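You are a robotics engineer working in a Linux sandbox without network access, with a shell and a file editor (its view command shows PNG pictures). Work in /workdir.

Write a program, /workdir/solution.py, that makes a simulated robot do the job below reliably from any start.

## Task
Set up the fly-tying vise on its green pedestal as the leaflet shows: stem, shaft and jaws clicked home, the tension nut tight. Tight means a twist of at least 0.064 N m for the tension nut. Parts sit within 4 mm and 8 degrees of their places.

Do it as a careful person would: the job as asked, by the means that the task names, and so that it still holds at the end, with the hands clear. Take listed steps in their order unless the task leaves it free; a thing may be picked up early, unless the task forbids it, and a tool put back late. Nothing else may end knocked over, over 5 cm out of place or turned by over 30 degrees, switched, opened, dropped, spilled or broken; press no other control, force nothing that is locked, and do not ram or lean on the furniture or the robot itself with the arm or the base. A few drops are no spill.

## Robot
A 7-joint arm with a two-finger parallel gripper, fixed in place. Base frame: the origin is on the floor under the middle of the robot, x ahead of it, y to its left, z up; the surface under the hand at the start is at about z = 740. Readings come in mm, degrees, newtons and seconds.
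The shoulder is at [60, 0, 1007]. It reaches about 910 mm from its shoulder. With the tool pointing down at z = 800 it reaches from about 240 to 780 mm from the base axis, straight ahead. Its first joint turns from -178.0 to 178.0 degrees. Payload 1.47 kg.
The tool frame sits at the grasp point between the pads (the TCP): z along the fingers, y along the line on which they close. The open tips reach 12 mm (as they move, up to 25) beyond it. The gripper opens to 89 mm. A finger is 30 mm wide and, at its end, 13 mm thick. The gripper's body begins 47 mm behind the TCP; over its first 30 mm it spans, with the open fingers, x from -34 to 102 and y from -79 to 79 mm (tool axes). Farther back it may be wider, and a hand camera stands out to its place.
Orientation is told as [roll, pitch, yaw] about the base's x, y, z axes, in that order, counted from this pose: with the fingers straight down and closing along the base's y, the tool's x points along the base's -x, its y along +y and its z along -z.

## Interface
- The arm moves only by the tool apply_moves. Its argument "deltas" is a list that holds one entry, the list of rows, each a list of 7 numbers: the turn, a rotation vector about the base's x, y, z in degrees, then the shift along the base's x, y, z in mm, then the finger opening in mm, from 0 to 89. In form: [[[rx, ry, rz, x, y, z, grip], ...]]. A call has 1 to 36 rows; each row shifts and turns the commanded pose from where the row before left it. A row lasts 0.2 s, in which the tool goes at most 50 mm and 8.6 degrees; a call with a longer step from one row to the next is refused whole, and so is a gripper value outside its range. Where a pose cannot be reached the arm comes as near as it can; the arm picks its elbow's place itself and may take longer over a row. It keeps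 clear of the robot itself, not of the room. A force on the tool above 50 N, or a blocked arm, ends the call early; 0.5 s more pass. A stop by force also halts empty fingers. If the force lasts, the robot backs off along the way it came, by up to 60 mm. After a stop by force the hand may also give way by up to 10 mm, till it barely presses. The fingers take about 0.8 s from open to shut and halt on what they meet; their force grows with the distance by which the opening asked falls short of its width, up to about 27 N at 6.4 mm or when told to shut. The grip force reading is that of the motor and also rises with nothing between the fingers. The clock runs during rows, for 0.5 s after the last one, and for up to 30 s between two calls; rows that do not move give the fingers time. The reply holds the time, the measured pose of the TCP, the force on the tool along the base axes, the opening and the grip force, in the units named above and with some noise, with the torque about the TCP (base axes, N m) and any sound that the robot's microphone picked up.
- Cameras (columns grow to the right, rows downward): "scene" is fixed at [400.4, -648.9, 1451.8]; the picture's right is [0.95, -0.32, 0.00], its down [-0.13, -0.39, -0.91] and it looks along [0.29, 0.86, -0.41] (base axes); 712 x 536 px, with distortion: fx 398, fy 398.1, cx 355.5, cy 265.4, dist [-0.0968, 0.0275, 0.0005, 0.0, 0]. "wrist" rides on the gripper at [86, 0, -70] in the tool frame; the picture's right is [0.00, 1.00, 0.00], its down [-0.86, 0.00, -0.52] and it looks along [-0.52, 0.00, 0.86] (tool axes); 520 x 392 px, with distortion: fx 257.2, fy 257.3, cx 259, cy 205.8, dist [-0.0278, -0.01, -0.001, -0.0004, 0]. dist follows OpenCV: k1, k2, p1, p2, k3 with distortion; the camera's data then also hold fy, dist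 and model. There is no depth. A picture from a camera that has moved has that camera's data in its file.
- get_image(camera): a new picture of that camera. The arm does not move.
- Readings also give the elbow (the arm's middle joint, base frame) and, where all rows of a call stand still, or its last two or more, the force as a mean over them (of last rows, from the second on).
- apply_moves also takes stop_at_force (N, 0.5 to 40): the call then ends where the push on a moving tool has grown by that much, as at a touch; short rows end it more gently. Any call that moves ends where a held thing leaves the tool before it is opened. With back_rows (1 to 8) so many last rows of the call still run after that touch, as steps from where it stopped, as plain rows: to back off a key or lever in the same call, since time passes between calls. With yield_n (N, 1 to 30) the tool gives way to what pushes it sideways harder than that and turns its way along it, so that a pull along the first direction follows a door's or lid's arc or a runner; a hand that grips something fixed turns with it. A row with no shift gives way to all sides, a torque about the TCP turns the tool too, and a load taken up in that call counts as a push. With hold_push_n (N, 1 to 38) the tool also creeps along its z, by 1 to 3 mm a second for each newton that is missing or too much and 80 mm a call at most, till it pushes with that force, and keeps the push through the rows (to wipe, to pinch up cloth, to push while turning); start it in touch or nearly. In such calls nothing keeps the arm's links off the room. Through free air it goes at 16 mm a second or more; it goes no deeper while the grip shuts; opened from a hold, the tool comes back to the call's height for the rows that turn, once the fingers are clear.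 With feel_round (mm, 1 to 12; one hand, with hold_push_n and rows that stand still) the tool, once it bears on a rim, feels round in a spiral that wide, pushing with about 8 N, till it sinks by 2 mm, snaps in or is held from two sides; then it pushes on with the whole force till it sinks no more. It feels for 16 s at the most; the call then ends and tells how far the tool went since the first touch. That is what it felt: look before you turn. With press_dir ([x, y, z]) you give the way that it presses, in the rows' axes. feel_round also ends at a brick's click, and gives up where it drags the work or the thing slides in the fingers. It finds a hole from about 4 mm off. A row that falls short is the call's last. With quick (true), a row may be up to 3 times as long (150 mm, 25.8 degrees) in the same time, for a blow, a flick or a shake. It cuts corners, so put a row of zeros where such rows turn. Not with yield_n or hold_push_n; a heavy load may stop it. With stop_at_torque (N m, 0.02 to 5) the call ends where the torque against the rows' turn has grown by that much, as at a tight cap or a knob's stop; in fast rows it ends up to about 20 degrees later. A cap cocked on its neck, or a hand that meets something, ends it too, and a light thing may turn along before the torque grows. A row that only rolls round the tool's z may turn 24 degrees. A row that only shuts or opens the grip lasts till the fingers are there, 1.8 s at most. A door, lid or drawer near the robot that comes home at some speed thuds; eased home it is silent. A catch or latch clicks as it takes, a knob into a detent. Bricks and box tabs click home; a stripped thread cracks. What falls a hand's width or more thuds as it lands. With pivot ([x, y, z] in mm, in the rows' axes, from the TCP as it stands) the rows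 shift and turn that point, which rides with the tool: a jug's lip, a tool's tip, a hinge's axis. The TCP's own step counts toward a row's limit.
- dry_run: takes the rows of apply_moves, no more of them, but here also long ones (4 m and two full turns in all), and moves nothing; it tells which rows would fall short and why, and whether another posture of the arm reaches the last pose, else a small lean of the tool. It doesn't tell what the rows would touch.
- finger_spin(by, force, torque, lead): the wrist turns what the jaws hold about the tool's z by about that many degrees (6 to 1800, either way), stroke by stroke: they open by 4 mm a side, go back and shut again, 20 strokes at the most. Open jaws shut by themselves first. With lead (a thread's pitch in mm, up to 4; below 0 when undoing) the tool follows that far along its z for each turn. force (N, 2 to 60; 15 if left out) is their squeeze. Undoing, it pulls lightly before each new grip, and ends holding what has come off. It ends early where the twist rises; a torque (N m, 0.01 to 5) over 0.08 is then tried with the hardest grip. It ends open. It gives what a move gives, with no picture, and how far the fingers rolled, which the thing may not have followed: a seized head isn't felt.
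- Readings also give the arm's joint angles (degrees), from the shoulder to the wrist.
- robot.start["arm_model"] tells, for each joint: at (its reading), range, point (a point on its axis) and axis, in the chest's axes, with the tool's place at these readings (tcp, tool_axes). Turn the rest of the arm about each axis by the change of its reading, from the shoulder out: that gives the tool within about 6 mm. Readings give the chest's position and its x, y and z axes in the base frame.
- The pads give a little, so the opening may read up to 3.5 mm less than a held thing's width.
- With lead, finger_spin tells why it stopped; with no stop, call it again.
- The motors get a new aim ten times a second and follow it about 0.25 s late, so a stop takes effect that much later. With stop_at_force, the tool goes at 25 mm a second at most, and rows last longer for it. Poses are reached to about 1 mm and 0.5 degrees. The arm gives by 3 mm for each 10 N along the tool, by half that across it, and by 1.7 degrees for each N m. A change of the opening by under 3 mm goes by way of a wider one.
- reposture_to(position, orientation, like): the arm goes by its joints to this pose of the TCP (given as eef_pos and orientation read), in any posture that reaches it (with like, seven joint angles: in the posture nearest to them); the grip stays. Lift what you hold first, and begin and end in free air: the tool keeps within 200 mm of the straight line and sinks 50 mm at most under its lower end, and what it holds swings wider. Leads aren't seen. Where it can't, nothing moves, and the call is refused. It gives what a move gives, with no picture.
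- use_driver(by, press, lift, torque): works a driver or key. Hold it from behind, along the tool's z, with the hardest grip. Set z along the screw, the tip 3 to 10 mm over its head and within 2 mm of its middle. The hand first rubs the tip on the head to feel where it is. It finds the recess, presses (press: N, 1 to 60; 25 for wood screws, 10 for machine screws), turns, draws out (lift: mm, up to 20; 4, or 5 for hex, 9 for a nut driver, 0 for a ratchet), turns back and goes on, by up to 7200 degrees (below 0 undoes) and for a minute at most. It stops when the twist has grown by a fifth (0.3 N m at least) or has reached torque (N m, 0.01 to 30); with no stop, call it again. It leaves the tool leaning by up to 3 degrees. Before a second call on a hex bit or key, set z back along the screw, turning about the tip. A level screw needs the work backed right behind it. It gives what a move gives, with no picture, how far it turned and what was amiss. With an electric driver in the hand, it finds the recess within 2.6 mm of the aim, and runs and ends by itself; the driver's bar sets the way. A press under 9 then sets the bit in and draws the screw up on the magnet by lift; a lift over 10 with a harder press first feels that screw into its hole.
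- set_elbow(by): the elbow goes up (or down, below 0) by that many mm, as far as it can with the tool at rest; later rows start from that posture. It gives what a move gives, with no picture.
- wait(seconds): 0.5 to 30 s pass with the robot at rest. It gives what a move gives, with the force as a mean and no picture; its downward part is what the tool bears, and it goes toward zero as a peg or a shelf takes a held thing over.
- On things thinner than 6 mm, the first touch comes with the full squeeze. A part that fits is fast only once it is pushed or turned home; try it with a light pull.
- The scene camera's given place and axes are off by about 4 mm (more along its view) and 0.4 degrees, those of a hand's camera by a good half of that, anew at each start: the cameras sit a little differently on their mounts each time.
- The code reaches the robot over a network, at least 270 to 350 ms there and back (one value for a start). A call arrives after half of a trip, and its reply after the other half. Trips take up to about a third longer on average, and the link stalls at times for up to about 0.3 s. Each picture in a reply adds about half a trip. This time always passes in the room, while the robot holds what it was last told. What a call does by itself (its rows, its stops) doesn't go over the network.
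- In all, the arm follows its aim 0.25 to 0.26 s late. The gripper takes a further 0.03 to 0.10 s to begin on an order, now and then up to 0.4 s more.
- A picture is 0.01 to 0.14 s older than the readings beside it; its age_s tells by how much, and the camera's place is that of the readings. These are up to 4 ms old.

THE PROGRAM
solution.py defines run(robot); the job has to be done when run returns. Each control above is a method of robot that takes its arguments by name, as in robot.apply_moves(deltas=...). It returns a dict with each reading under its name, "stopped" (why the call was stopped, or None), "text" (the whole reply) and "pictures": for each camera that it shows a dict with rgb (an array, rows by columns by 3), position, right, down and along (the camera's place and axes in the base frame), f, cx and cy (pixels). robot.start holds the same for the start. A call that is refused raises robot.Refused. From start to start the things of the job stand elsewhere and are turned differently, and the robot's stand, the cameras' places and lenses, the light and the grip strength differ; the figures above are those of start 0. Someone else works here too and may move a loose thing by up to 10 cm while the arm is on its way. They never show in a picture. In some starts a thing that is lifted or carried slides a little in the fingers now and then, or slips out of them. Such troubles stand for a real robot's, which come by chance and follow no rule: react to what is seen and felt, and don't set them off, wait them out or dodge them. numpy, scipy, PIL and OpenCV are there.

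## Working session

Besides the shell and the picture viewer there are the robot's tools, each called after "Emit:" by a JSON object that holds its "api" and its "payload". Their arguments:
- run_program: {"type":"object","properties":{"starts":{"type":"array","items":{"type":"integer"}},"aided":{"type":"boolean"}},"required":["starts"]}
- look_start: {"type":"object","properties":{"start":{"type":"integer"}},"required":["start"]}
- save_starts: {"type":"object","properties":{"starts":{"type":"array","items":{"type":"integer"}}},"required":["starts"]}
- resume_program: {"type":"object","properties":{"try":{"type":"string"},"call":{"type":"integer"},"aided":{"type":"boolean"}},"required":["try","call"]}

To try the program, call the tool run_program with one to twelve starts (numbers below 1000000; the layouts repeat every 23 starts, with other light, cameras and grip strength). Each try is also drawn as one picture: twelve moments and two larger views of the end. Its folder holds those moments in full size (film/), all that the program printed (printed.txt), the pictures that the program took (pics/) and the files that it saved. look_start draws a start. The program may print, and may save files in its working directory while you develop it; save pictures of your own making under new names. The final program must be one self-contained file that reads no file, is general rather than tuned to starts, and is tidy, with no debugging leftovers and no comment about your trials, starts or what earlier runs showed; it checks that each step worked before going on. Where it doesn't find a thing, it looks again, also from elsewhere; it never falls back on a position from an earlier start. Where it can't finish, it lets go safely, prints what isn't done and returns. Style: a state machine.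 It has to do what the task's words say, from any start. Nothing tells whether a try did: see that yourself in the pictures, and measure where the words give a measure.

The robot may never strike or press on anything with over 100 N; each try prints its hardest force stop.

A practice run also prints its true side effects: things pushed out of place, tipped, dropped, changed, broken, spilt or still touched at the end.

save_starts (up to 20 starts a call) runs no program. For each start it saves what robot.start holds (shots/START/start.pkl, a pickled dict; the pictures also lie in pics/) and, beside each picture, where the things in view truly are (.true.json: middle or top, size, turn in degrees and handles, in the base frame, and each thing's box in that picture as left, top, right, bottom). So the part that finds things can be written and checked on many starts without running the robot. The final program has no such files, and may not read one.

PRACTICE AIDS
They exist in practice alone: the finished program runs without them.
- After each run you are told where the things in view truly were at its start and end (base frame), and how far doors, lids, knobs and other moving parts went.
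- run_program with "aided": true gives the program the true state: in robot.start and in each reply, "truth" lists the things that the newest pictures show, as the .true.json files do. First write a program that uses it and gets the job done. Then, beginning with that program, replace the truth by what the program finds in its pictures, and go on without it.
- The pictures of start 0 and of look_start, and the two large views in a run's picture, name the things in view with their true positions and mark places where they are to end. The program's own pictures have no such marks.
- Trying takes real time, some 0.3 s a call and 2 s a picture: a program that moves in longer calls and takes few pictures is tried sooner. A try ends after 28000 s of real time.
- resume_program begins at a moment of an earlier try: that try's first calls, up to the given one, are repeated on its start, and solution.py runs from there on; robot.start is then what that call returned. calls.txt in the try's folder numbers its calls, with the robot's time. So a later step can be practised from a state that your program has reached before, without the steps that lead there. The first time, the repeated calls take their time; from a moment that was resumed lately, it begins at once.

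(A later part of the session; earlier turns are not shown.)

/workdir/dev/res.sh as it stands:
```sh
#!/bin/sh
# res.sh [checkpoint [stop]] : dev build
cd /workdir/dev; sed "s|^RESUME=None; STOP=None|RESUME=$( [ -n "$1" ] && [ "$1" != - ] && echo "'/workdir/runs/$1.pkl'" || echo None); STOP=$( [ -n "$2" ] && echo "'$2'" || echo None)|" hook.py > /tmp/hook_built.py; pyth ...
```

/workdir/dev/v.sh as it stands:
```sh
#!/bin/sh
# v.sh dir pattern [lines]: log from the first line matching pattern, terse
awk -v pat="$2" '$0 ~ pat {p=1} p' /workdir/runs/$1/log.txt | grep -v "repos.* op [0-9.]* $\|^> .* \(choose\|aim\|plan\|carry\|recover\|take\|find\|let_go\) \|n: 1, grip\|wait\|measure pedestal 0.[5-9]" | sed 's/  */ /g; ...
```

```bash
cd /workdir/dev && ./res.sh && python -m pyflakes ../solution.py 2>/dev/null | head; cat ../src/d_parts.py
```

```text
RESUME=None; STOP=None
# ---------------------------------------------------------------------------
# The kit. Places on the vise are given in the pedestal's frame: its origin is
# on the table under its middle, x runs to the socket's end, and the pegs are
# on the side of -y.
# ---------------------------------------------------------------------------

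TABLE = 740.0
BOARD_SIDE, BOARD_TOP = 250.0, 8.0
PEDESTAL_SIZE = vec(170, 110, 16)
SOCKET = vec(50, 18, 37.6)
RED_PEG, YELLOW_PEG, RING = vec(-22, -33.7, 16), vec(18, -33.7, 16), vec(-62.4, -31.8, 16)
STEM_FOOT = vec(50, 18, 16)
AXLE = STEM_FOOT + (0, 0, 164)
LEVEL = frame(X, Z)
CUP_HEIGHT, CUP_BORE = 32, 7.4


@dataclass
class Pinch:
    """A way to hold a part: the pads close along across, on the stretch from
    start to end, and the hand likes to come along approach."""
    start: tuple
    end: tuple
    across: np.ndarray
    width: float
    approach: np.ndarray
    cost: float = 0.0
    least: float = 5.0          # how much of the stretch the pads must cover


@dataclass(eq=False)
class Part:
    name: str
    colour: str                 # what shows at its mark
    shape: Shape
    goal: np.ndarray            # its pose on the vise
    way: np.ndarray             # the direction in which it goes on
    depth: float                # its travel from first touch to home
    pinches: list
    spins: int = 1              # how many turns about its z leave it the same
    flip: np.ndarray = None     # the half turn that leaves it the same
    base: str = "pedestal"      # the thing that sets its place
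    spare: float = None         # if set, it goes on with the hand on its axis and the tips so far from its face

    @cached_property
    def mark(self):
        """The place by which it is looked for."""
        return self.shape.bounds[0].mean(0) if self.shape.radius > 30 else self.shape.middle

    @cached_property
    def twins(self):
        """The turns that leave it the same."""
        spun = [turn(Z, 360 * k / self.spins) for k in range(self.spins)]
        return spun if self.flip is None else spun + [self.flip @ twin for twin in spun]

    @cached_property
    def ups(self):
        """For each way in which it can rest on a level surface, its axis that points up."""
        shape = self.shape
        weight = np.average(shape.bounds.mean(1), 0, np.prod(np.ptp(shape.bounds, axis=1), 1))
        hull, found = ConvexHull(shape.cloud), [Z]
        for corners, plane in zip(shape.cloud[hull.simplices], hull.equations):
            if np.linalg.lstsq((corners - weight).T, plane[:3], rcond=None)[0].min() > -1e-6 and all(
                    angle_between(twin[:3, :3] @ up, -plane[:3]) > 15 for up in found for twin in self.twins):
                found.append(-plane[:3])
        return found


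def slab(shape, x0, x1, width, z0, z1, **options):
    return shape.box(((x0 + x1) / 2, 0, (z0 + z1) / 2), (x1 - x0, width, z1 - z0), **options)


def upright(radius, bore, height):
    return Shape().tube((0, 0, 0), (0, 0, height), radius, bore)


def round_pinch(radius, low, high):
    return Pinch((0, 0, low), (0, 0, high), Y, 2 * radius, -Z, 0, min(0.4 * (high - low) - 1, 7))


def hub_pinches(radius, height, across):
    return [Pinch((0, 0, 0), (0, 0, height), heading(across + angle), 2 * radius, -Z, abs(angle) / 60)
            for angle in (0, 22, -22, 45, -45)]


def ring_part(name, colour, radius, bore, height, goal, way, depth, base, spare=None):
    return Part(name, colour, upright(radius, bore, height), goal, way, depth, [round_pinch(radius, 0, height)],
                12, turn(X, 180, (0, 0, height / 2)), base, spare)


def spool(colour, peg):
    shape = Shape().tube((0, 0, 27), (0, 0, 29), 10.8, 3.2).tube((0, 0, 0), (0, 0, 2), 10.8, 3.2)
    shape.rod((0, 0, 2), (0, 0, 27), 10)
    return Part(colour + " spool", colour, shape, shift(peg), -Z, 20, [round_pinch(10.3, 0, 29)], 12, turn(X, 180, (0, 0, 14.5)))


def cup():
    shape = Shape().rod((0, 0, 0), CUP_HEIGHT * Z, 9.3, rims="se").circle(CUP_HEIGHT * Z, Z, CUP_BORE)
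    return Part("stacker cup", "yellow", shape, shift(RING), -Z, 7.5, [round_pinch(9.3, 10, CUP_HEIGHT)], 12)


def funnel():
    shape = Shape().rod((0, 0, 24), (0, 0, 36), 10.7, rims="se").circle((0, 0, 36), Z, 8.8)
    shape.rod((0, 0, 0), (0, 0, 24), 6.95, rims="s")
    return Part("stacker funnel", "pale", shape, shift(RING + 8 * Z), -Z, 24, [round_pinch(10.7, 24, 36)], 12)


def stem():
    shape = Shape(2).box((0, 0, 10), (8.6, 8.6, 20)).rod((0, 0, 20), (0, 0, 60.2), 6.3, rims="se")
    shape.rod((0, 0, 60.2), (0, 0, 135.1), 4.66, rims="e")
    shape.spacing = 1
    shape.box((0, 0, 143.1), (6.4, 6.4, 16))
    pinches = [Pinch((0, 0, 110), (0, 0, 135), heading(a), 9.3, -Z, 0.1 * (a > 0), 12) for a in range(0, 90, 10)]
    return Part("stem", "any", shape, shift(STEM_FOOT), -Z, 20, pinches, 4)


def cradle():
    shape = upright(9.8, 5.2, 13.2)
    shape.spacing = 3
    shape.rod((-9.8, 0, 7.7), (-132, 0, 7.7), 2.1).rod((-142, 0, 17), (-142, 0, 81), 2.1)
    shape.rod((-132, 0, 7.7), (-142, 0, 17), 2.1, edges=False)
    for side in (-1, 1):
        shape.rod((-142, 0, 81), (-142, 14 * side, 92), 1.8)
    pinches = hub_pinches(9.8, 13.2, 90) + [Pinch((-142, 0, 60), (-142, 0, 85), X, 4.2, -Z, 2, 12),
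                                            Pinch((-60, 0, 7.7), (-35, 0, 7.7), Y, 4.2, -Z, 2, 12),
                                            Pinch((-55, 0, 7.7), (-30, 0, 7.7), Z, 4.2, Y, 1, 12)]
    return Part("bobbin cradle", "black", shape, shift(STEM_FOOT + 70.2 * Z), -Z, 81, pinches, base="stem")


def sight_arm():
    shape = upright(9.85, 5.5, 13.4)
    shape.spacing = 2
    shape.rod((0, 9.85, 6.7), (0, 36, 6.7), 2.4).rod((-10, 45.4, 6.7), (-81.8, 45.4, 6.7), 2.4)
    shape.rod((0, 36, 6.7), (-10, 45.4, 6.7), 2.4, edges=False).box((-99.4, 45.4, 11.8), (35, 10.6, 20.4))
    for side in (-1.85, 1.85):
        shape.line((-81.8, 45.4 + side, 22), (-116.9, 45.4 + side, 22))
    pinches = hub_pinches(9.85, 13.4, 0) + [Pinch((-108, 45.4, 13), (-84, 45.4, 13), Y, 10.6, -Z, 1.5, 12),
                                            Pinch((-108, 45.4, 12), (-84, 45.4, 12), Z, 20.4, Y, 2, 12)]
    return Part("sight arm", "red", shape, shift(STEM_FOOT + 99.9 * Z), -Z, 51, pinches, base="stem")


def plate():
    shape = Shape(3).box((0, 0, 31.3), (84.5, 2.4, 62.6))
    pinches = [Pinch((0, 0, 40), (0, 0, 62.6), Y, 2.4, -Z, 0, 12)]
    return Part("sight plate", "pale", shape, shift(STEM_FOOT + (-99.4, 45.4, 107.7)), -Z, 14.2, pinches, 2,
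                turn(X, 180, (0, 0, 31.3)), "sight arm")


def head():
    shape = Shape().rod((-15.6, 0, 0), (-11, 0, 0), 12.8, rims="se").circle((-15.6, 0, 0), X, 4.5)
    shape.rod((-11, 0, 0), (13.7, 0, 0), 10.85, rims="se").circle((13.7, 0, 0), X, 5.3)
    slab(shape, -8.4, 8.4, 16.8, -29, -9.5)
    pinches = [Pinch((-1, 0, -9), (-1, 0, 9), X, 29.3, -Z, 0.2, 12), Pinch((-4, 0, 0), (13, 0, 0), Y, 21.7, -Z, 0, 12)]
    return Part("head", "any", shape, shift(AXLE), -Z, 16, pinches, base="stem")


def shaft():
    shape = slab(Shape(), -33.5, -18.9, 14.7, -37.7, -23.1).square((-33.5, 0, -30.4), X, 9)
    slab(shape, -18.9, -10.5, 9, -37.7, 7.2)
    shape.rod((-9.7, 0, 0), (0, 0, 0), 7.7, rims="se").rod((0, 0, 0), (34, 0, 0), 3.9, rims="e")
    slab(shape, 34, 43.4, 5.6, -2.8, 2.8).rod((43.4, 0, 0), (51.5, 0, 0), 2.3)
    pinches = [Pinch((-22, 0, -27), (-6, 0, 0), Y, 15.2, -Z, 0, 15),
               Pinch((-33, 0, -30.4), (-20, 0, -30.4), Z, 14.6, Y, 0.5, 10)]
    pinches += [Pinch((-9.7, 0, 0), (0, 0, 0), rotation(X * roll) @ Y, 15.4, rotation(X * roll) @ -Z,
                      0.3 + abs(roll) / 60, 5) for roll in (12, -12, 22, -22, 32, -32)]
    return Part("shaft", "any", shape, shift(AXLE - 15.6 * X), X, 51.5, pinches, base="head")


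def crank():
    shape = Shape().box((0, 0, 0), (17.8, 17.8, 9.4)).square((0, 0, 4.7), Z, 7.4).square((0, 0, -4.7), Z, 7.4)
    shape.rod((8.9, 0, 0), (50.4, 0, 0), 2.3).rod((50.4, 0, 0), (55.9, 0, 0), 3.3, 6.3)
    shape.rod((55.9, 0, 0), (62, 0, 0), 6.3).rod((62, 0, 0), (68.1, 0, 0), 6.3, 3.3)
    pinches = [Pinch((0, 0, -4.7), (0, 0, 4.7), Y, 17.8, -Z, 0, 3.5),
               Pinch((53, 0, 0), (65, 0, 0), Y, 12.6, -Z, 2.5, 8)]
    return Part("crank", "black", shape, pose(AXLE + 22.6 * X, LEVEL), -X, 18, pinches, 1, turn(X, 180), "head")


def jaw():
    shape = slab(slab(Shape(), -5.9, 0, 10.6, -5.3, 5.3), 0, 14, 7.5, -3.75, 3.75)
    shape.rod((-4, 0, 0), (-26.4, 0, 15.2), 5.85, rims="e").rod((-26.4, 0, 15.2), (-45.8, 0, 28.4), 4.5, 0.7, edges=False)
    shape.rod((-19, -10, 9), (-1, -10.5, -2), 1.7, edges=False)
    up = vec(0.563, 0, 0.827)
    for i, j in ((1, 1), (1, -1), (-1, 1), (-1, -1)):
        shape.line(vec(-26.4, 0, 15.2) + 4.45 * i * Y + 4.25 * j * up, vec(-45.8, 0, 28.4) + i * Y + 1.2 * j * up)
    pinches = [Pinch((-8, -3.1, 1), (-27, -3.1, 13), Y, 17.9, -Z, 0, 21),
               Pinch((-10, 0, 4.1), (-26, 0, 15), up, 11.7, Y, 0.5, 12)]
    return Part("jaws", "black", shape, shift(AXLE + (-49.1, 0, -30.4)), X, 14, pinches, base="shaft")


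PARTS = {part.name: part for part in (
    spool("red", RED_PEG), spool("yellow", YELLOW_PEG), cup(), funnel(), stem(),
    ring_part("stop collar", "yellow", 10.65, 5.65, 10, shift(STEM_FOOT + 60.2 * Z), -Z, 91, "stem"),
    cradle(),
    ring_part("spacer sleeve", "pale", 7.9, 4.95, 15.5, shift(STEM_FOOT + 84.4 * Z), -Z, 67, "stem"),
    sight_arm(), plate(), head(), shaft(),
    ring_part("washer", "blue", 9.8, 4.2, 4, pose(AXLE + 13.7 * X, LEVEL), -X, 22, "head", 1.2),
    crank(),
    ring_part("tension nut", "pale", 10.65, 3.8, 10, pose(AXLE + 28.6 * X, LEVEL), -X, 7.3, "head", 3),
    jaw())}


def pedestal_shape():
    length, width, height = PEDESTAL_SIZE
    shape = Shape(1.5).box((0, 0, height / 2), PEDESTAL_SIZE, edges=False)
    shape.box((*SOCKET[:2], (height + SOCKET[2]) / 2), (21.8, 21.8, SOCKET[2] - height)).square(SOCKET, Z, 10.7)
    for peg in (RED_PEG, YELLOW_PEG):
        shape.rod(peg, peg + 17.7 * Z, 2.85, rims="s").rod(peg + 17.7 * Z, peg + 19.5 * Z, 2.85, 1.4, edges=False)
    shape.tube(RING, RING + 7 * Z, 12.8, 10)
    shape.spacing = 5
    return shape.loop([(a * (length / 2 - 1), b * (width / 2 - 1), height - 1)
                       for a, b in ((1, 1), (1, -1), (-1, -1), (-1, 1))])


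def board_shape(pegs, blocks):
    """A board with its top at z = 0: pegs as x, y, radius, blocks as x, y, size."""
    half = BOARD_SIDE / 2
    shape = Shape(6).loop([(half, half, 0), (half, -half, 0), (-half, -half, 0), (-half, half, 0)])
    shape.cloud = shape.creases[:, :3]
    shape.spacing = 2
    for x, y, radius in pegs:
        shape.rod((x, y, 0), (x, y, 8), radius, rims="e")
    for x, y, size in blocks:
        shape.box((x, y, size[2] / 2), size)
    return shape


PEDESTAL = pedestal_shape()
BOARDS = {
    "stem board": board_shape([(95.5, 27, 4.5), (96, -34, 4.5), (96, -95.5, 4.5), (34.5, -96, 4.5), (-36.5, -96, 3),
                               (-92.5, -96, 3)],
                              [(-95, 94.5, (23.5, 23.5, 20.5)), (-20.5, 104.6, (62, 12, 10))]),
    "head board": board_shape([(-90, -38, 6), (60, -29.5, 6), (60, 25.5, 3.5), (-61, -97, 13), (10, -96.5, 11.5),
                               (-36.6, -40, 6)],
                              [(-20.5, 14.6, (18.8, 18, 17.5)), (49.2, 84.6, (10, 25, 33)), (7, 84.6, (14, 25, 9))]),
}
# The boards' holders: where a part sits in one, and how far it is drawn out before it can be lifted.
HOLDERS = {"stem": ("stem board", shift(-95, 94.5, 0), 0), "sight plate": ("stem board", shift(-20.5, 104.6, 0), 0),
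           "head": ("head board", shift(-87, 84.5, 29), 0), "shaft": ("head board", shift(33, 84.8, 37.6), 0),
           "tension nut": ("head board", shift(-36.6, -40, 8.5), 0), "jaws": ("head board", shift(-34.3, 14.5, 8.3), 19)}


def leaflet_shape():
    """The leaflet on its stand, from the middle of its lower edge; it leans back along y."""
    shape = Shape(10)
    shape.box((0, 1, 148.5), (420, 2, 297), at=turn(X, -30))
    shape.cloud = np.array([(x, s / 2, s * 0.866) for x in range(-210, 211, 12) for s in range(0, 301, 12)], float)
    return shape


LEAFLET = leaflet_shape()
CLICKING = ("stem", "shaft", "jaws")
CUP, CRADLE, SIGHT_ARM, PLATE, NUT = "stacker cup", "bobbin cradle", "sight arm", "sight plate", "tension nut"
# Where the parts that swing about the stem are taken to turn them: the finger tips' place and the width there.
TILLERS = {CRADLE: (vec(-142, 0, 75), 31.6), SIGHT_ARM: (vec(-99.4, 45.4, 11), 10.6), PLATE: (vec(0, 0, 48), 2.4)}
```

Emit:
{"api": "run_program", "payload": {"starts": [0,4,7,8,11,12], "aided": true}}

```text
start 0: the program ran to its end; ended at 2261 s after 1363 calls; force stops 0; side effects: none; picture: runs/042_start0/film.png
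truly, at the start (base frame, mm): vise pedestal middle [276.0, 355.0, 759.0], turned -133.0 degrees; thread spool middle [294.0, 720.0, 754.0], turned 2.0 degrees; thread spool middle [40.0, 641.0, 762.0], turned -149.0 degrees; stacker cup middle [620.0, 366.0, 756.0], turned -18.0 degrees; stacker funnel middle [538.0, 3.0, 766.0], turned -96.0 degrees; stop collar middle [342.0, 593.0, 745.0], turned 34.0 degrees; bobbin cradle middle [471.0, 379.0, 784.0], turned -29.0 degrees; spacer sleeve middle [-76.0, 592.0, 747.0], turned 43.0 degrees; sight plate arm middle [137.0, 473.0, 759.0], turned 105.0 degrees; sight plate middle [172.0, 685.0, 779.0], turned -42.0 degrees; vise head middle [578.0, 254.0, 769.0], turned -137.0 degrees; friction washer middle [570.0, 426.0, 742.0], turned 97.0 degrees; crank handle middle [363.0, 230.0, 746.0], turned 40.0 degrees; vise stem middle [109.0, 728.0, 824.0], turned -42.0 degrees; rotary shaft middle [667.0, 160.0, 770.0], turned -137.0 degrees; tension nut middle [522.0, 132.0, 761.0], turned -47.0 degrees
truly, at the end (base frame, mm): vise pedestal middle [252.0, 392.0, 759.0], turned -162.0 degrees; thread spool middle [262.0, 430.0, 770.0], turned -35.0 degrees; thread spool middle [224.0, 418.0, 770.0], turned 161.0 degrees; stacker cup middle [302.0, 441.0, 772.0], turned -31.0 degrees; stop collar middle [210.0, 359.0, 821.0], turned 41.0 degrees; bobbin cradle middle [277.0, 380.0, 869.0], turned -163.0 degrees; spacer sleeve middle [210.0, 359.0, 849.0], turned -12.0 degrees; sight plate arm middle [269.0, 356.0, 864.0], turned -162.0 degrees; sight plate middle [322.0, 348.0, 891.0], turned 18.0 degrees; vise head middle [212.0, 359.0, 912.0], turned 108.0 degrees; friction washer middle [456.0, 265.0, 742.0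], turned 25.0 degrees; crank handle middle [363.0, 230.0, 746.0], turned 40.0 degrees; vise stem middle [210.0, 359.0, 832.0], turned -72.0 degrees; rotary shaft middle [218.0, 361.0, 905.0], turned 108.0 degrees; tension nut middle [522.0, 132.0, 761.0], turned -47.0 degrees; vise jaw middle [551.0, 176.0, 768.0], turned -137.0 degrees
stem: the pedestal does not slide
head: the fingers closed to 25.2 mm instead of 21.7
head: the fingers closed to 25.2 mm instead of 21.7
head: the fingers closed to 25.1 mm instead of 21.7
washer: the arm refused a move (it found no way there; nothing moved)
washer: the arm refused a move (it found no way there; nothing moved)
washer: there is no place to look from
washer: there is no place to look from
washer: the arm refused a move (it found no way there; nothing moved)
washer: the hand has no room for it
washer: the hand has no room for it
washer: the arm refused a move (it found no way there; nothing moved)
washer: the arm refused a move (it found no way there; nothing moved)
washer: the arm refused a move (it found no way there; nothing moved)
washer: the arm refused a move (it found no way there; nothing moved)
Not done: washer, crank, tension nut, jaws.
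calls 1348 t 2261 cpu 139 real 1681

start 4: the program ran to its end; ended at 2584 s after 1428 calls; force stops 0; side effects: none; picture: runs/042_start4/film.png
truly, at the start (base frame, mm): vise pedestal middle [533.0, 262.0, 759.0], turned 63.0 degrees; thread spool middle [101.0, 613.0, 754.0], turned -55.0 degrees; thread spool middle [388.0, 296.0, 754.0], turned -91.0 degrees; stacker cup middle [556.0, -10.0, 756.0], turned 65.0 degrees; stacker funnel middle [703.0, 333.0, 758.0], turned -62.0 degrees; stop collar middle [186.0, 661.0, 745.0], turned 141.0 degrees; bobbin cradle middle [618.0, 428.0, 784.0], turned 143.0 degrees; spacer sleeve middle [308.0, 506.0, 756.0], turned -55.0 degrees; sight plate arm middle [446.0, 424.0, 751.0], turned -108.0 degrees; sight plate middle [354.0, 608.0, 779.0], turned -45.0 degrees; vise head middle [712.0, 187.0, 769.0], turned -129.0 degrees; friction washer middle [772.0, 166.0, 750.0], turned -8.0 degrees; crank handle middle [492.0, 100.0, 746.0], turned 65.0 degrees; vise stem middle [294.0, 654.0, 824.0], turned -45.0 degrees; rotary shaft middle [813.0, 106.0, 770.0], turned -129.0 degrees; tension nut middle [674.0, 57.0, 761.0], turned -39.0 degrees
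truly, at the end (base frame, mm): vise pedestal middle [476.0, 247.0, 759.0], turned 114.0 degrees; thread spool middle [515.0, 241.0, 770.0], turned -64.0 degrees; thread spool middle [499.0, 277.0, 770.0], turned -75.0 degrees; stacker cup middle [534.0, 202.0, 774.0], turned 146.0 degrees; stacker funnel middle [538.0, 202.0, 783.0], turned -16.0 degrees; bobbin cradle middle [463.0, 220.0, 869.0], turned 110.0 degrees; sight plate arm middle [452.0, 229.0, 864.0], turned 123.0 degrees; sight plate middle [513.0, 149.0, 753.0], turned -22.0 degrees; vise head middle [712.0, 187.0, 769.0], turned -129.0 degrees; friction washer middle [225.0, 540.0, 750.0], turned 34.0 degrees; crank handle middle [492.0, 100.0, 746.0], turned 65.0 degrees; vise stem middle [439.0, 286.0, 832.0], turned -63.0 degrees; rotary shaft middle [813.0, 106.0, 770.0], turned -129.0 degrees; tension nut middle [674.0, 57.0, 761.0], turned -39.0 degrees; vise jaw middle [696.0, 105.0, 768.0], turned -128.0 degrees; stem parts board middle [294.0, 520.0, 754.0], turned -45.0 degrees
table: the pedestal is not where it was
stem: the pedestal does not slide
stem: the pedestal does not slide
stem: the pedestal does not slide
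stem: the pedestal does not slide
stem: the pedestal does not slide
sight plate: it sticks 4.9 mm short of its place
sight plate: it sticks 10.1 mm short of its place
sight plate: it sticks 11.7 mm short of its place
sight plate: it sticks 11.2 mm short of its place
sight plate: it sticks 11.6 mm short of its place
sight plate: it sticks 14.8 mm short of its place
sight plate: it sticks 14.7 mm short of its place
sight plate: it sticks 14.7 mm short of its place
sight plate: it sticks 14.6 mm short of its place
sight plate: it sticks 19.3 mm short of its place
sight plate: it sticks 18.8 mm short of its place
sight plate: it sticks 22.3 mm short of its place
sight plate: it slipped out of the fingers
sight plate: it is not on the vise
Not done: sight plate, head, shaft, washer, crank, tension nut, jaws.
calls 1427 t 2584 cpu 138 real 2657

start 7: the program ran to its end; ended at 2050 s after 1216 calls; force stops 0; side effects: none; picture: runs/042_start7/film.png
truly, at the start (base frame, mm): vise pedestal middle [305.0, 267.0, 759.0], turned -139.0 degrees; thread spool middle [58.0, 387.0, 754.0], turned -151.0 degrees; thread spool middle [-6.0, 526.0, 754.0], turned 159.0 degrees; stacker cup middle [736.0, 287.0, 756.0], turned 131.0 degrees; stacker funnel middle [382.0, 149.0, 758.0], turned 180.0 degrees; stop collar middle [155.0, 293.0, 745.0], turned -93.0 degrees; bobbin cradle middle [480.0, 374.0, 784.0], turned 167.0 degrees; spacer sleeve middle [292.0, 635.0, 748.0], turned -69.0 degrees; sight plate arm middle [296.0, 459.0, 759.0], turned -102.0 degrees; sight plate middle [248.0, 573.0, 779.0], turned -45.0 degrees; vise head middle [591.0, 187.0, 769.0], turned -128.0 degrees; friction washer middle [484.0, 22.0, 754.0], turned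 -150.0 degrees; crank handle middle [478.0, -57.0, 746.0], turned 44.0 degrees; vise stem middle [188.0, 619.0, 824.0], turned -45.0 degrees; rotary shaft middle [694.0, 108.0, 770.0], turned -128.0 degrees; tension nut middle [556.0, 57.0, 761.0], turned -38.0 degrees
truly, at the end (base frame, mm): vise pedestal middle [369.0, 250.0, 759.0], turned -88.0 degrees; thread spool middle [334.0, 271.0, 770.0], turned -137.0 degrees; thread spool middle [336.0, 231.0, 770.0], turned 174.0 degrees; stacker cup middle [335.0, 312.0, 772.0], turned -151.0 degrees; stacker funnel middle [336.0, 311.0, 782.0], turned -94.0 degrees; stop collar middle [388.0, 201.0, 821.0], turned -140.0 degrees; bobbin cradle middle [386.0, 271.0, 869.0], turned -88.0 degrees; spacer sleeve middle [388.0, 201.0, 849.0], turned -112.0 degrees; sight plate arm middle [296.0, 459.0, 759.0], turned -102.0 degrees; sight plate middle [248.0, 573.0, 779.0], turned -45.0 degrees; vise head middle [591.0, 187.0, 769.0], turned -128.0 degrees; friction washer middle [146.0, 477.0, 750.0], turned -133.0 degrees; crank handle middle [478.0, -57.0, 746.0], turned 44.0 degrees; vise stem middle [388.0, 201.0, 832.0], turned -88.0 degrees; rotary shaft middle [694.0, 108.0, 770.0], turned -128.0 degrees; vise jaw middle [577.0, 105.0, 768.0], turned -128.0 degrees
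stem: the pedestal does not slide
stem: the pedestal does not slide
stem: the pedestal does not slide
stem: the pedestal does not slide
sight arm: the fingers met something on their way
sight arm: the fingers met something on their way
sight arm: the fingers met something on their way
sight arm: the fingers met something on their way
sight arm: the fingers met something on their way
sight arm: the fingers met something on their way
sight arm: the fingers met something on their way
sight arm: the fingers met something on their way
sight arm: the fingers met something on their way
sight arm: the fingers met something on their way
sight arm: the fingers met something on their way
sight arm: the fingers met something on their way
sight arm: the fingers met something on their way
sight arm: the fingers met something on their way
Not done: sight arm, sight plate, head, shaft, washer, crank, tension nut, jaws.
calls 1215 t 2050 cpu 143 real 1236

start 8: the program ran to its end; ended at 2483 s after 1470 calls; force stops 1, the hardest at 50 N; side effects: none; picture: runs/042_start8/film.png
truly, at the start (base frame, mm): vise pedestal middle [468.0, 351.0, 759.0], turned 75.0 degrees; thread spool middle [59.0, 612.0, 754.0], turned -28.0 degrees; thread spool middle [3.0, 545.0, 754.0], turned -91.0 degrees; stacker cup middle [459.0, 53.0, 764.0], turned 18.0 degrees; stacker funnel middle [620.0, -89.0, 766.0], turned 175.0 degrees; stop collar middle [290.0, 268.0, 745.0], turned -35.0 degrees; bobbin cradle middle [205.0, 420.0, 792.0], turned -33.0 degrees; spacer sleeve middle [248.0, 268.0, 747.0], turned -133.0 degrees; sight plate arm middle [369.0, 507.0, 756.0], turned -117.0 degrees; sight plate middle [245.0, 562.0, 779.0], turned -33.0 degrees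; vise head middle [554.0, 171.0, 769.0], turned -127.0 degrees; crank handle middle [667.0, 4.0, 754.0], turned -6.0 degrees; vise stem middle [176.0, 595.0, 824.0], turned -33.0 degrees; rotary shaft middle [657.0, 93.0, 770.0], turned -127.0 degrees; tension nut middle [519.0, 41.0, 761.0], turned -37.0 degrees; vise jaw middle [541.0, 89.0, 768.0], turned -127.0 degrees
truly, at the end (base frame, mm): vise pedestal middle [393.0, 313.0, 759.0], turned 129.0 degrees; thread spool middle [433.0, 317.0, 770.0], turned -41.0 degrees; thread spool middle [408.0, 348.0, 770.0], turned -109.0 degrees; stacker cup middle [458.0, 285.0, 772.0], turned 100.0 degrees; stacker funnel middle [458.0, 285.0, 782.0], turned -80.0 degrees; stop collar middle [348.0, 340.0, 821.0], turned -26.0 degrees; bobbin cradle middle [415.0, 320.0, 870.0], turned 164.0 degrees; sight plate arm middle [400.0, 315.0, 864.0], turned 175.0 degrees; sight plate middle [594.0, 307.0, 741.0], turned 168.0 degrees; vise head middle [554.0, 171.0, 769.0], turned -127.0 degrees; crank handle middle [667.0, 4.0, 754.0], turned -6.0 degrees; vise stem middle [348.0, 340.0, 832.0], turned -51.0 degrees; rotary shaft middle [657.0, 93.0, 770.0], turned -127.0 degrees; tension nut middle [519.0, 41.0, 761.0], turned -37.0 degrees; vise jaw middle [541.0, 89.0, 768.0], turned -127.0 degrees; stem parts board middle [203.0, 463.0, 754.0], turned -33.0 degrees
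sight plate: it sticks 5.9 mm short of its place
sight plate: it sticks 10.0 mm short of its place
sight plate: it sticks 13.0 mm short of its place
sight plate: it sticks 17.1 mm short of its place
sight plate: it sticks 20.5 mm short of its place
sight plate: it is not on the vise
sight plate: a move was stopped (the force on the tool passed its limit at 50 N (the readings are from after the stop); the commanded pose is now the measured one)
sight plate: it is not on the vise
sight plate: the hand has no room for it
sight plate: the hand has no room for it
sight plate: the hand has no room for it
sight plate: the hand has no room for it
sight plate: it is not on the vise
Not done: sight plate, head, shaft, washer, crank, tension nut, jaws.
calls 1469 t 2482 cpu 160 real 2301

start 11: the program ran to its end; ended at 2697 s after 1479 calls; force stops 0; side effects: none; picture: runs/042_start11/film.png
truly, at the start (base frame, mm): vise pedestal middle [385.0, 294.0, 759.0], turned -48.0 degrees; thread spool middle [5.0, 597.0, 754.0], turned -147.0 degrees; thread spool middle [252.0, 251.0, 754.0], turned -29.0 degrees; stacker cup middle [215.0, 301.0, 756.0], turned -94.0 degrees; stacker funnel middle [490.0, 370.0, 758.0], turned 173.0 degrees; stop collar middle [528.0, 424.0, 745.0], turned 135.0 degrees; bobbin cradle middle [139.0, 470.0, 792.0], turned -45.0 degrees; spacer sleeve middle [238.0, 355.0, 748.0], turned 24.0 degrees; sight plate arm middle [363.0, 503.0, 751.0], turned -56.0 degrees; sight plate middle [206.0, 601.0, 779.0], turned -45.0 degrees; vise head middle [565.0, 233.0, 769.0], turned -131.0 degrees; friction washer middle [409.0, 10.0, 742.0], turned -38.0 degrees; crank handle middle [353.0, 154.0, 746.0], turned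 -77.0 degrees; vise stem middle [145.0, 647.0, 824.0], turned -45.0 degrees; rotary shaft middle [663.0, 149.0, 770.0], turned -131.0 degrees; tension nut middle [522.0, 106.0, 761.0], turned -41.0 degrees
truly, at the end (base frame, mm): vise pedestal middle [388.0, 296.0, 759.0], turned -45.0 degrees; thread spool middle [348.0, 288.0, 770.0], turned 127.0 degrees; thread spool middle [377.0, 259.0, 770.0], turned -20.0 degrees; stacker cup middle [321.0, 318.0, 772.0], turned -106.0 degrees; stacker funnel middle [321.0, 318.0, 782.0], turned -167.0 degrees; stop collar middle [436.0, 273.0, 821.0], turned 142.0 degrees; bobbin cradle middle [388.0, 324.0, 869.0], turned -47.0 degrees; spacer sleeve middle [436.0, 273.0, 849.0], turned 1.0 degrees; sight plate arm middle [413.0, 327.0, 864.0], turned -46.0 degrees; sight plate middle [397.0, 378.0, 890.0], turned -46.0 degrees; vise head middle [435.0, 274.0, 912.0], turned -135.0 degrees; crank handle middle [453.0, 257.0, 949.0], turned 45.0 degrees; vise stem middle [436.0, 273.0, 832.0], turned -45.0 degrees; rotary shaft middle [431.0, 279.0, 905.0], turned -135.0 degrees; tension nut middle [460.0, 250.0, 920.0], turned -142.0 degrees; vise jaw middle [102.0, 531.0, 758.0], turned -86.0 degrees
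stem: the pedestal does not slide
jaws: the hand has no room for it
Not done: jaws.
calls 1479 t 2697 cpu 151 real 2121

start 12: the program ran to its end; ended at 2378 s after 1333 calls; force stops 0; side effects: none; picture: runs/042_start12/film.png
truly, at the start (base frame, mm): vise pedestal middle [423.0, 247.0, 759.0], turned 103.0 degrees; thread spool middle [475.0, 484.0, 754.0], turned 125.0 degrees; thread spool middle [143.0, 620.0, 754.0], turned 36.0 degrees; stacker cup middle [684.0, -20.0, 764.0], turned 112.0 degrees; stacker funnel middle [573.0, 314.0, 758.0], turned 51.0 degrees; stop collar middle [511.0, 419.0, 745.0], turned -161.0 degrees; bobbin cradle middle [236.0, 431.0, 792.0], turned -48.0 degrees; spacer sleeve middle [481.0, 532.0, 748.0], turned -165.0 degrees; sight plate arm middle [278.0, 512.0, 759.0], turned 132.0 degrees; sight plate middle [310.0, 559.0, 779.0], turned -48.0 degrees; vise head middle [682.0, 227.0, 769.0], turned -131.0 degrees; friction washer middle [370.0, 110.0, 742.0], turned 111.0 degrees; crank handle middle [760.0, 43.0, 754.0], turned -176.0 degrees; vise stem middle [252.0, 608.0, 824.0], turned -48.0 degrees; rotary shaft middle [779.0, 142.0, 770.0], turned -131.0 degrees; tension nut middle [638.0, 99.0, 761.0], turned -41.0 degrees
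truly, at the end (base frame, mm): vise pedestal middle [409.0, 237.0, 759.0], turned 115.0 degrees; thread spool middle [449.0, 232.0, 770.0], turned 130.0 degrees; thread spool middle [432.0, 267.0, 770.0], turned 9.0 degrees; stacker cup middle [464.0, 194.0, 772.0], turned 160.0 degrees; stacker funnel middle [464.0, 194.0, 782.0], turned 68.0 degrees; stop collar middle [372.0, 275.0, 821.0], turned -151.0 degrees; bobbin cradle middle [402.0, 212.0, 869.0], turned 115.0 degrees; spacer sleeve middle [372.0, 275.0, 849.0], turned -170.0 degrees; sight plate arm middle [377.0, 217.0, 864.0], turned 115.0 degrees; sight plate middle [375.0, 163.0, 890.0], turned -65.0 degrees; vise head middle [373.0, 274.0, 912.0], turned 26.0 degrees; friction washer middle [366.0, 289.0, 920.0], turned -158.0 degrees; crank handle middle [362.0, 295.0, 949.0], turned -154.0 degrees; rotary shaft middle [376.0, 268.0, 905.0], turned 26.0 degrees; tension nut middle [358.0, 305.0, 920.0], turned 26.0 degrees; vise jaw middle [404.0, 217.0, 902.0], turned 26.0 degrees
sight arm: it slipped out of the fingers
The vise is set up.
calls 1333 t 2377 cpu 114 real 1889
```

```bash
cd /workdir/dev; ./v.sh 042_start4 "> .* aim sight plate" 70
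```

```text
 measure sight arm 0.52 moved [ 0.1 -0. 0.2] [ 0.2 -0.4 -0.3] rel [0.6 0.2 1.3] r[-0.8 -3.6 0.2] err [-0. 0.8 0.5] 3
 close sight plate 0.62 [353.9 608.2 746.5] r[ 0.1 0. -44.7] moved [ 1.1 0.6 -1.2] tilt 0 err [-0.1 0.1 -1.2] 3
 plan fit g0.0 c0.0 lean 0/4 short 0 w 2.4 [ 0. 0. 65.8] r[ 0. 180. 0.] 0s
 measure sight plate 0.68 moved [ 0.2 -0.2 0.1] [ 0.3 0. -0. ] err [ 0.1 -0.3 -1.1] 1
 815 {saf: 4, sum: [0.0, 0.1, -45.0], n: 15, grip: 11.4} [352.6, 608.1, 812.1] F [0.3, 0.1, 0.4] op 11.7 
 818 {saf: 8, sum: [0.0, 0.0, 45.0], n: 16} [354.4, 607.8, 856.5] F [-0.7, -0.1, -1.1] op 2.4 left -95.2 side [ 81.9 -425.4 -28.2] 
 slid False true [-0.4 0. 2.8] 0.82
> 823 put_on sight plate cpu 100
 824 {push: 4, n: 17} [438.7, 172.4, 928.7] F [0.3, 0.3, 3.6] op 2.4 left 4.7 side [-0.3 -0.7 -0. ] 
 825 {push: 4, n: 6} [439.0, 172.4, 928.6] F [-0.6, 0.4, 2.8] op 2.4 left 4.7 side [-1. -0.4 -0. ] 
 826 {saf: 5, sum: [0.2, -0.8, 12.5], n: 7} [437.8, 171.4, 939.3] F [0.9, -0.6, 0.0] op 2.4 left 15.1 side [-0.4 0.4 0. ] 
 828 {push: 4, n: 16} [439.9, 170.8, 929.8] F [0.6, 0.2, 3.2] op 2.4 left 5.6 side [-2.2 -0.2 0. ] 
 829 {push: 4, n: 7} [440.2, 170.8, 929.7] F [0.1, 0.3, 4.2] op 2.4 left 5.0 side [-2. -0.3 0. ] 
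 830 {saf: 5, sum: [0.2, -0.8, 12.2], n: 7} [439.9, 171.5, 936.5] F [-1.4, -0.3, -1.3] op 2.4 left 13.0 side [-0.4 -0.2 -0. ] 
 832 {push: 4, n: 16} [438.9, 171.7, 929.4] F [-1.0, -1.3, 4.9] op 2.4 left 4.9 side [-0.6 -0. 0. ] 
 833 {push: 4, n: 6} [438.5, 171.8, 929.3] F [0.7, -0.5, 5.1] op 2.4 left 5.1 side [-1. -0.2 -0. ] 
 834 {saf: 5, sum: [0.2, -0.8, 12.1], n: 7} [439.6, 170.9, 936.5] F [0.0, -0.6, -0.6] op 2.4 left 13.9 side [-0.5 0.2 0. ] 
 836 {push: 4, n: 16} [440.0, 171.5, 928.5] F [-0.7, -0.5, 4.8] op 2.4 left 4.7 side [-2.6 -0.4 0. ] 
 837 {push: 4, n: 6} [440.0, 171.6, 928.5] F [0.5, 0.1, 4.0] op 2.4 left 4.7 side [-2.6 -0.4 0. ] 
 838 {saf: 5, sum: [0.2, -0.8, 12.4], n: 7} [440.6, 172.3, 937.5] F [0.1, 0.0, -0.9] op 2.4 left 13.8 side [-1.5 -1.1 -0.1] 
 840 {push: 4, n: 16} [437.6, 171.1, 928.6] F [0.0, -1.9, 5.0] op 2.4 left 4.9 side [1.1 0.8 0. ] 
 841 {push: 4, n: 6} [437.6, 171.3, 928.6] F [-0.2, -1.2, 3.5] op 2.4 left 4.9 side [1.2 0.5 0. ] 
! SETBACK 841 put_on sight plate it sticks 4.9 mm short of its place
 843 {saf: 5, sum: [1.2, -2.0, 39.2], n: 8} [438.4, 170.3, 964.2] F [-0.1, 0.0, -0.1] op 2.4 left 41.4 side [ 0.1 -0.2 -0. ] 
 measure bobbin cradle 0.43 moved [-0.1 0. 0.1] [-0.1 -0. -0.8] rel [ 0.7 -0.7 -1.4] r[ 0.4 -3.8 -0.6] err [ 0.5 0.3 -2. ] 3
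 measure sight arm 0.44 moved [ 0. 0.1 -0. ] [-0.1 -0. -0.7] rel [0.7 0.2 1.3] r[-0.8 -3.6 -0.5] err [-0.5 0.3 -0.5] 3
 measure sight arm 0.55 moved [-0. 0.7 0.2] [-0.6 -2.1 0.4] rel [ 1.3 -0.1 1.5] r[-2.5 -2.1 -0. ] err [-0.5 1.1 0.5] 3
 plan fit g0.0 c0.1 lean -1/3 short 0 w 2.4 [ 0. 0. 65.8] r[ 0. 180. 0.] 0s
 slid False true [-0.4 0.4 9.7] 0.79
> 869 put_on sight plate cpu 102
 870 {push: 4, n: 17} [437.3, 172.1, 936.7] F [0.4, -0.5, 2.6] op 2.4 left 10.0 side [-1.3 0.5 -0. ] 
 871 {push: 4, n: 10} [436.8, 172.0, 936.2] F [-0.6, 0.4, 3.6] op 2.4 left 10.1 side [-1.2 0.3 -0. ] 
 872 {saf: 5, sum: [-0.2, -0.4, 7.1], n: 4} [435.7, 173.6, 939.7] F [0.3, -0.5, 0.1] op 2.4 left 14.9 side [-0.7 -0.9 -0.1] 
 874 {push: 4, n: 16} [435.3, 171.9, 935.9] F [0.8, 0.6, 3.0] op 2.4 left 9.8 side [-0.3 0.3 0. ] 
 875 {push: 4, n: 10} [435.5, 171.9, 935.8] F [0.4, -1.3, 3.6] op 2.4 left 9.7 side [-0.3 0.3 0. ] 
 876 {saf: 5, sum: [-0.2, -0.4, 7.4], n: 4} [436.1, 171.4, 942.1] F [-0.3, 0.1, 0.4] op 2.4 left 15.9 side [-0.7 0.8 0. ] 
 878 {push: 4, n: 16} [436.7, 172.1, 935.5] F [0.8, 0.7, 3.7] op 2.4 left 9.6 side [-1.6 -0.5 -0.1] 
 879 {push: 4, n: 10} [437.8, 172.1, 936.0] F [-0.5, -0.6, 4.1] op 2.4 left 10.3 side [-2.8 -0.7 -0.1] 
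 880 {saf: 5, sum: [-0.2, -0.4, 6.9], n: 4} [436.6, 172.7, 938.7] F [0.2, 0.5, 0.4] op 2.4 left 13.8 side [-2.6 -0.1 -0.1] 
 882 {push: 4, n: 16} [436.1, 171.1, 934.5] F [-0.3, -0.2, 3.8] op 2.4 left 9.4 side [0.4 0.7 0. ] 
 883 {push: 4, n: 10} [435.9, 171.0, 934.3] F [1.4, 0.0, 4.3] op 2.4 left 9.5 side [0.4 0.7 0. ] 
 884 {saf: 5, sum: [-0.2, -0.4, 7.7], n: 4} [434.9, 169.7, 940.5] F [1.1, 1.0, -0.2] op 2.4 left 15.2 side [1.4 1.6 0.1] 
 886 {push: 4, n: 16} [437.5, 172.9, 936.7] F [0.1, -0.5, 4.4] op 2.4 left 10.3 side [-2.3 -0.9 -0.1] 
 887 {push: 4, n: 10} [437.8, 171.6, 935.8] F [-0.2, -1.2, 2.6] op 2.4 left 10.1 side [-2.4 -0.6 -0.1] 
! SETBACK 887 put_on sight plate it sticks 10.1 mm short of its place
 889 {saf: 5, sum: [-3.3, -2.5, 34.6], n: 7} [434.7, 169.2, 965.8] F [-0.4, 0.1, -1.3] op 2.4 left 40.4 side [1.4 2.3 0.2] 
 measure bobbin cradle 0.43 moved [ 0. -0.1 0.1] [-0. -0. 0.1] rel [ 0.6 -0.7 -1.3] r[ 0.4 -3.8 -0.5] err [-0.2 1.1 -1.9] 3
 measure sight arm 0.42 moved [ 0.1 -0.2 -0.1] [0.1 0. 0.9] rel [ 1.1 -0.1 1.4] r[-2.6 -2.3 0.9] err [-0.3 2.1 1.3] 3
 measure sight arm 0.56 moved [-0.2 -0.8 -0.7] [ 0.5 2.2 -0.2] rel [0.4 0.4 0.7] r[-0.8 -3.7 0.6] err [-0.4 1.2 -0.1] 3
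 plan fit g0.0 c0.1 lean -1/4 short 0 w 2.4 [ 0. 0. 65.8] r[ 0. 180. 0.] 0s
 slid False true [-0. 0.3 10.1] 0.80
> 909 put_on sight plate cpu 104
 910 {push: 4, n: 17} [440.1, 170.7, 935.1] F [0.2, -0.7, 3.2] op 2.4 left 11.5 side [-1.7 0.7 0.1] 
 911 {push: 4, n: 11} [440.4, 170.8, 934.9] F [0.7, -0.5, 3.8] op 2.4 left 11.6 side [-2.1 0.5 0.1] 
 912 {saf: 5, sum: [0.1, -0.4, 5.6], n: 3} [436.8, 169.3, 938.9] F [-0.5, -0.9, -1.0] op 2.4 left 14.6 side [1.3 0.8 0. ] 
 914 {push: 4, n: 16} [438.5, 170.7, 935.2] F [0.4, -0.1, 3.4] op 2.4 left 11.8 side [0.1 0.3 0. ] 
 915 {push: 4, n: 12} [438.4, 170.7, 935.1] F [0.9, 0.5, 3.4] op 2.4 left 12.0 side [-0.6 0.7 0.1] 
 916 {saf: 5, sum: [0.1, -0.3, 5.2], n: 3} [437.8, 171.0, 936.9] F [0.2, 0.0, -0.2] op 2.4 left 13.7 side [ 0.2 -0.4 -0. ] 
 918 {push: 4, n: 16} [441.1, 171.0, 934.5] F [-0.2, -0.6, 3.0] op 2.4 left 11.2 side [-2. -0.1 0. ] 
 919 {push: 4, n: 11} [441.5, 171.0, 934.3] F [0.3, -0.3, 5.3] op 2.4 left 11.3 side [-2.9 -0.4 0. ] 
 920 {saf: 5, sum: [0.1, -0.4, 5.9], n: 3} [439.1, 171.0, 939.5] F [-0.5, 0.6, -0.3] op 2.4 left 15.1 side [-1.3 -0.4 -0. ] 
 922 {push: 4, n: 16} [438.8, 169.5, 934.8] F [0.1, -0.5, 4.2] op 2.4 left 11.8 side [0.2 1. 0.1] 
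 923 {push: 4, n: 12} [438.8, 169.5, 934.8] F [1.1, -0.3, 3.4] op 2.4 left 11.8 side [0.2 1. 0.1] 
 924 {saf: 5, sum: [0.1, -0.3, 5.3], n: 3} [436.8, 169.6, 938.5] F [-0.5, -0.3, -0.1] op 2.4 left 14.6 side [2.4 0.9 0. ] 
 926 {push: 4, n: 16} [442.1, 171.3, 935.0] F [0.5, -0.1, 3.3] op 2.4 left 11.3 side [-3.6 -0.1 0. ] 
 927 {push: 4, n: 11} [442.0, 171.3, 935.0] F [0.2, -0.3, 2.9] op 2.4 left 11.7 side [-3.4 -0.7 -0. ] 
! SETBACK 927 put_on sight plate it sticks 11.7 mm short of its place
 929 {saf: 5, sum: [-2.9, -2.9, 32.4], n: 7} [437.0, 168.3, 964.4] F [1.0, -0.6, 0.0] op 2.4 left 40.8 side [ 1.5 -0.1 -0. ] 
 measure bobbin cradle 0.42 moved [-0. -0.1 0. ] [ 0. 0. -0.3] rel [ 0.6 -0.6 -1.3] r[ 0.4 -3.8 -0.8] err [ 0.8 1.2 -1.9] 3
 measure sight arm 0.46 moved [ 0.1 -0. -0. ] [ 0. 0. -0.6] rel [0.4 0.4 0.6] r[-0.8 -3.7 -0. ] err [-0.6 1.4 -0.2] 3
```

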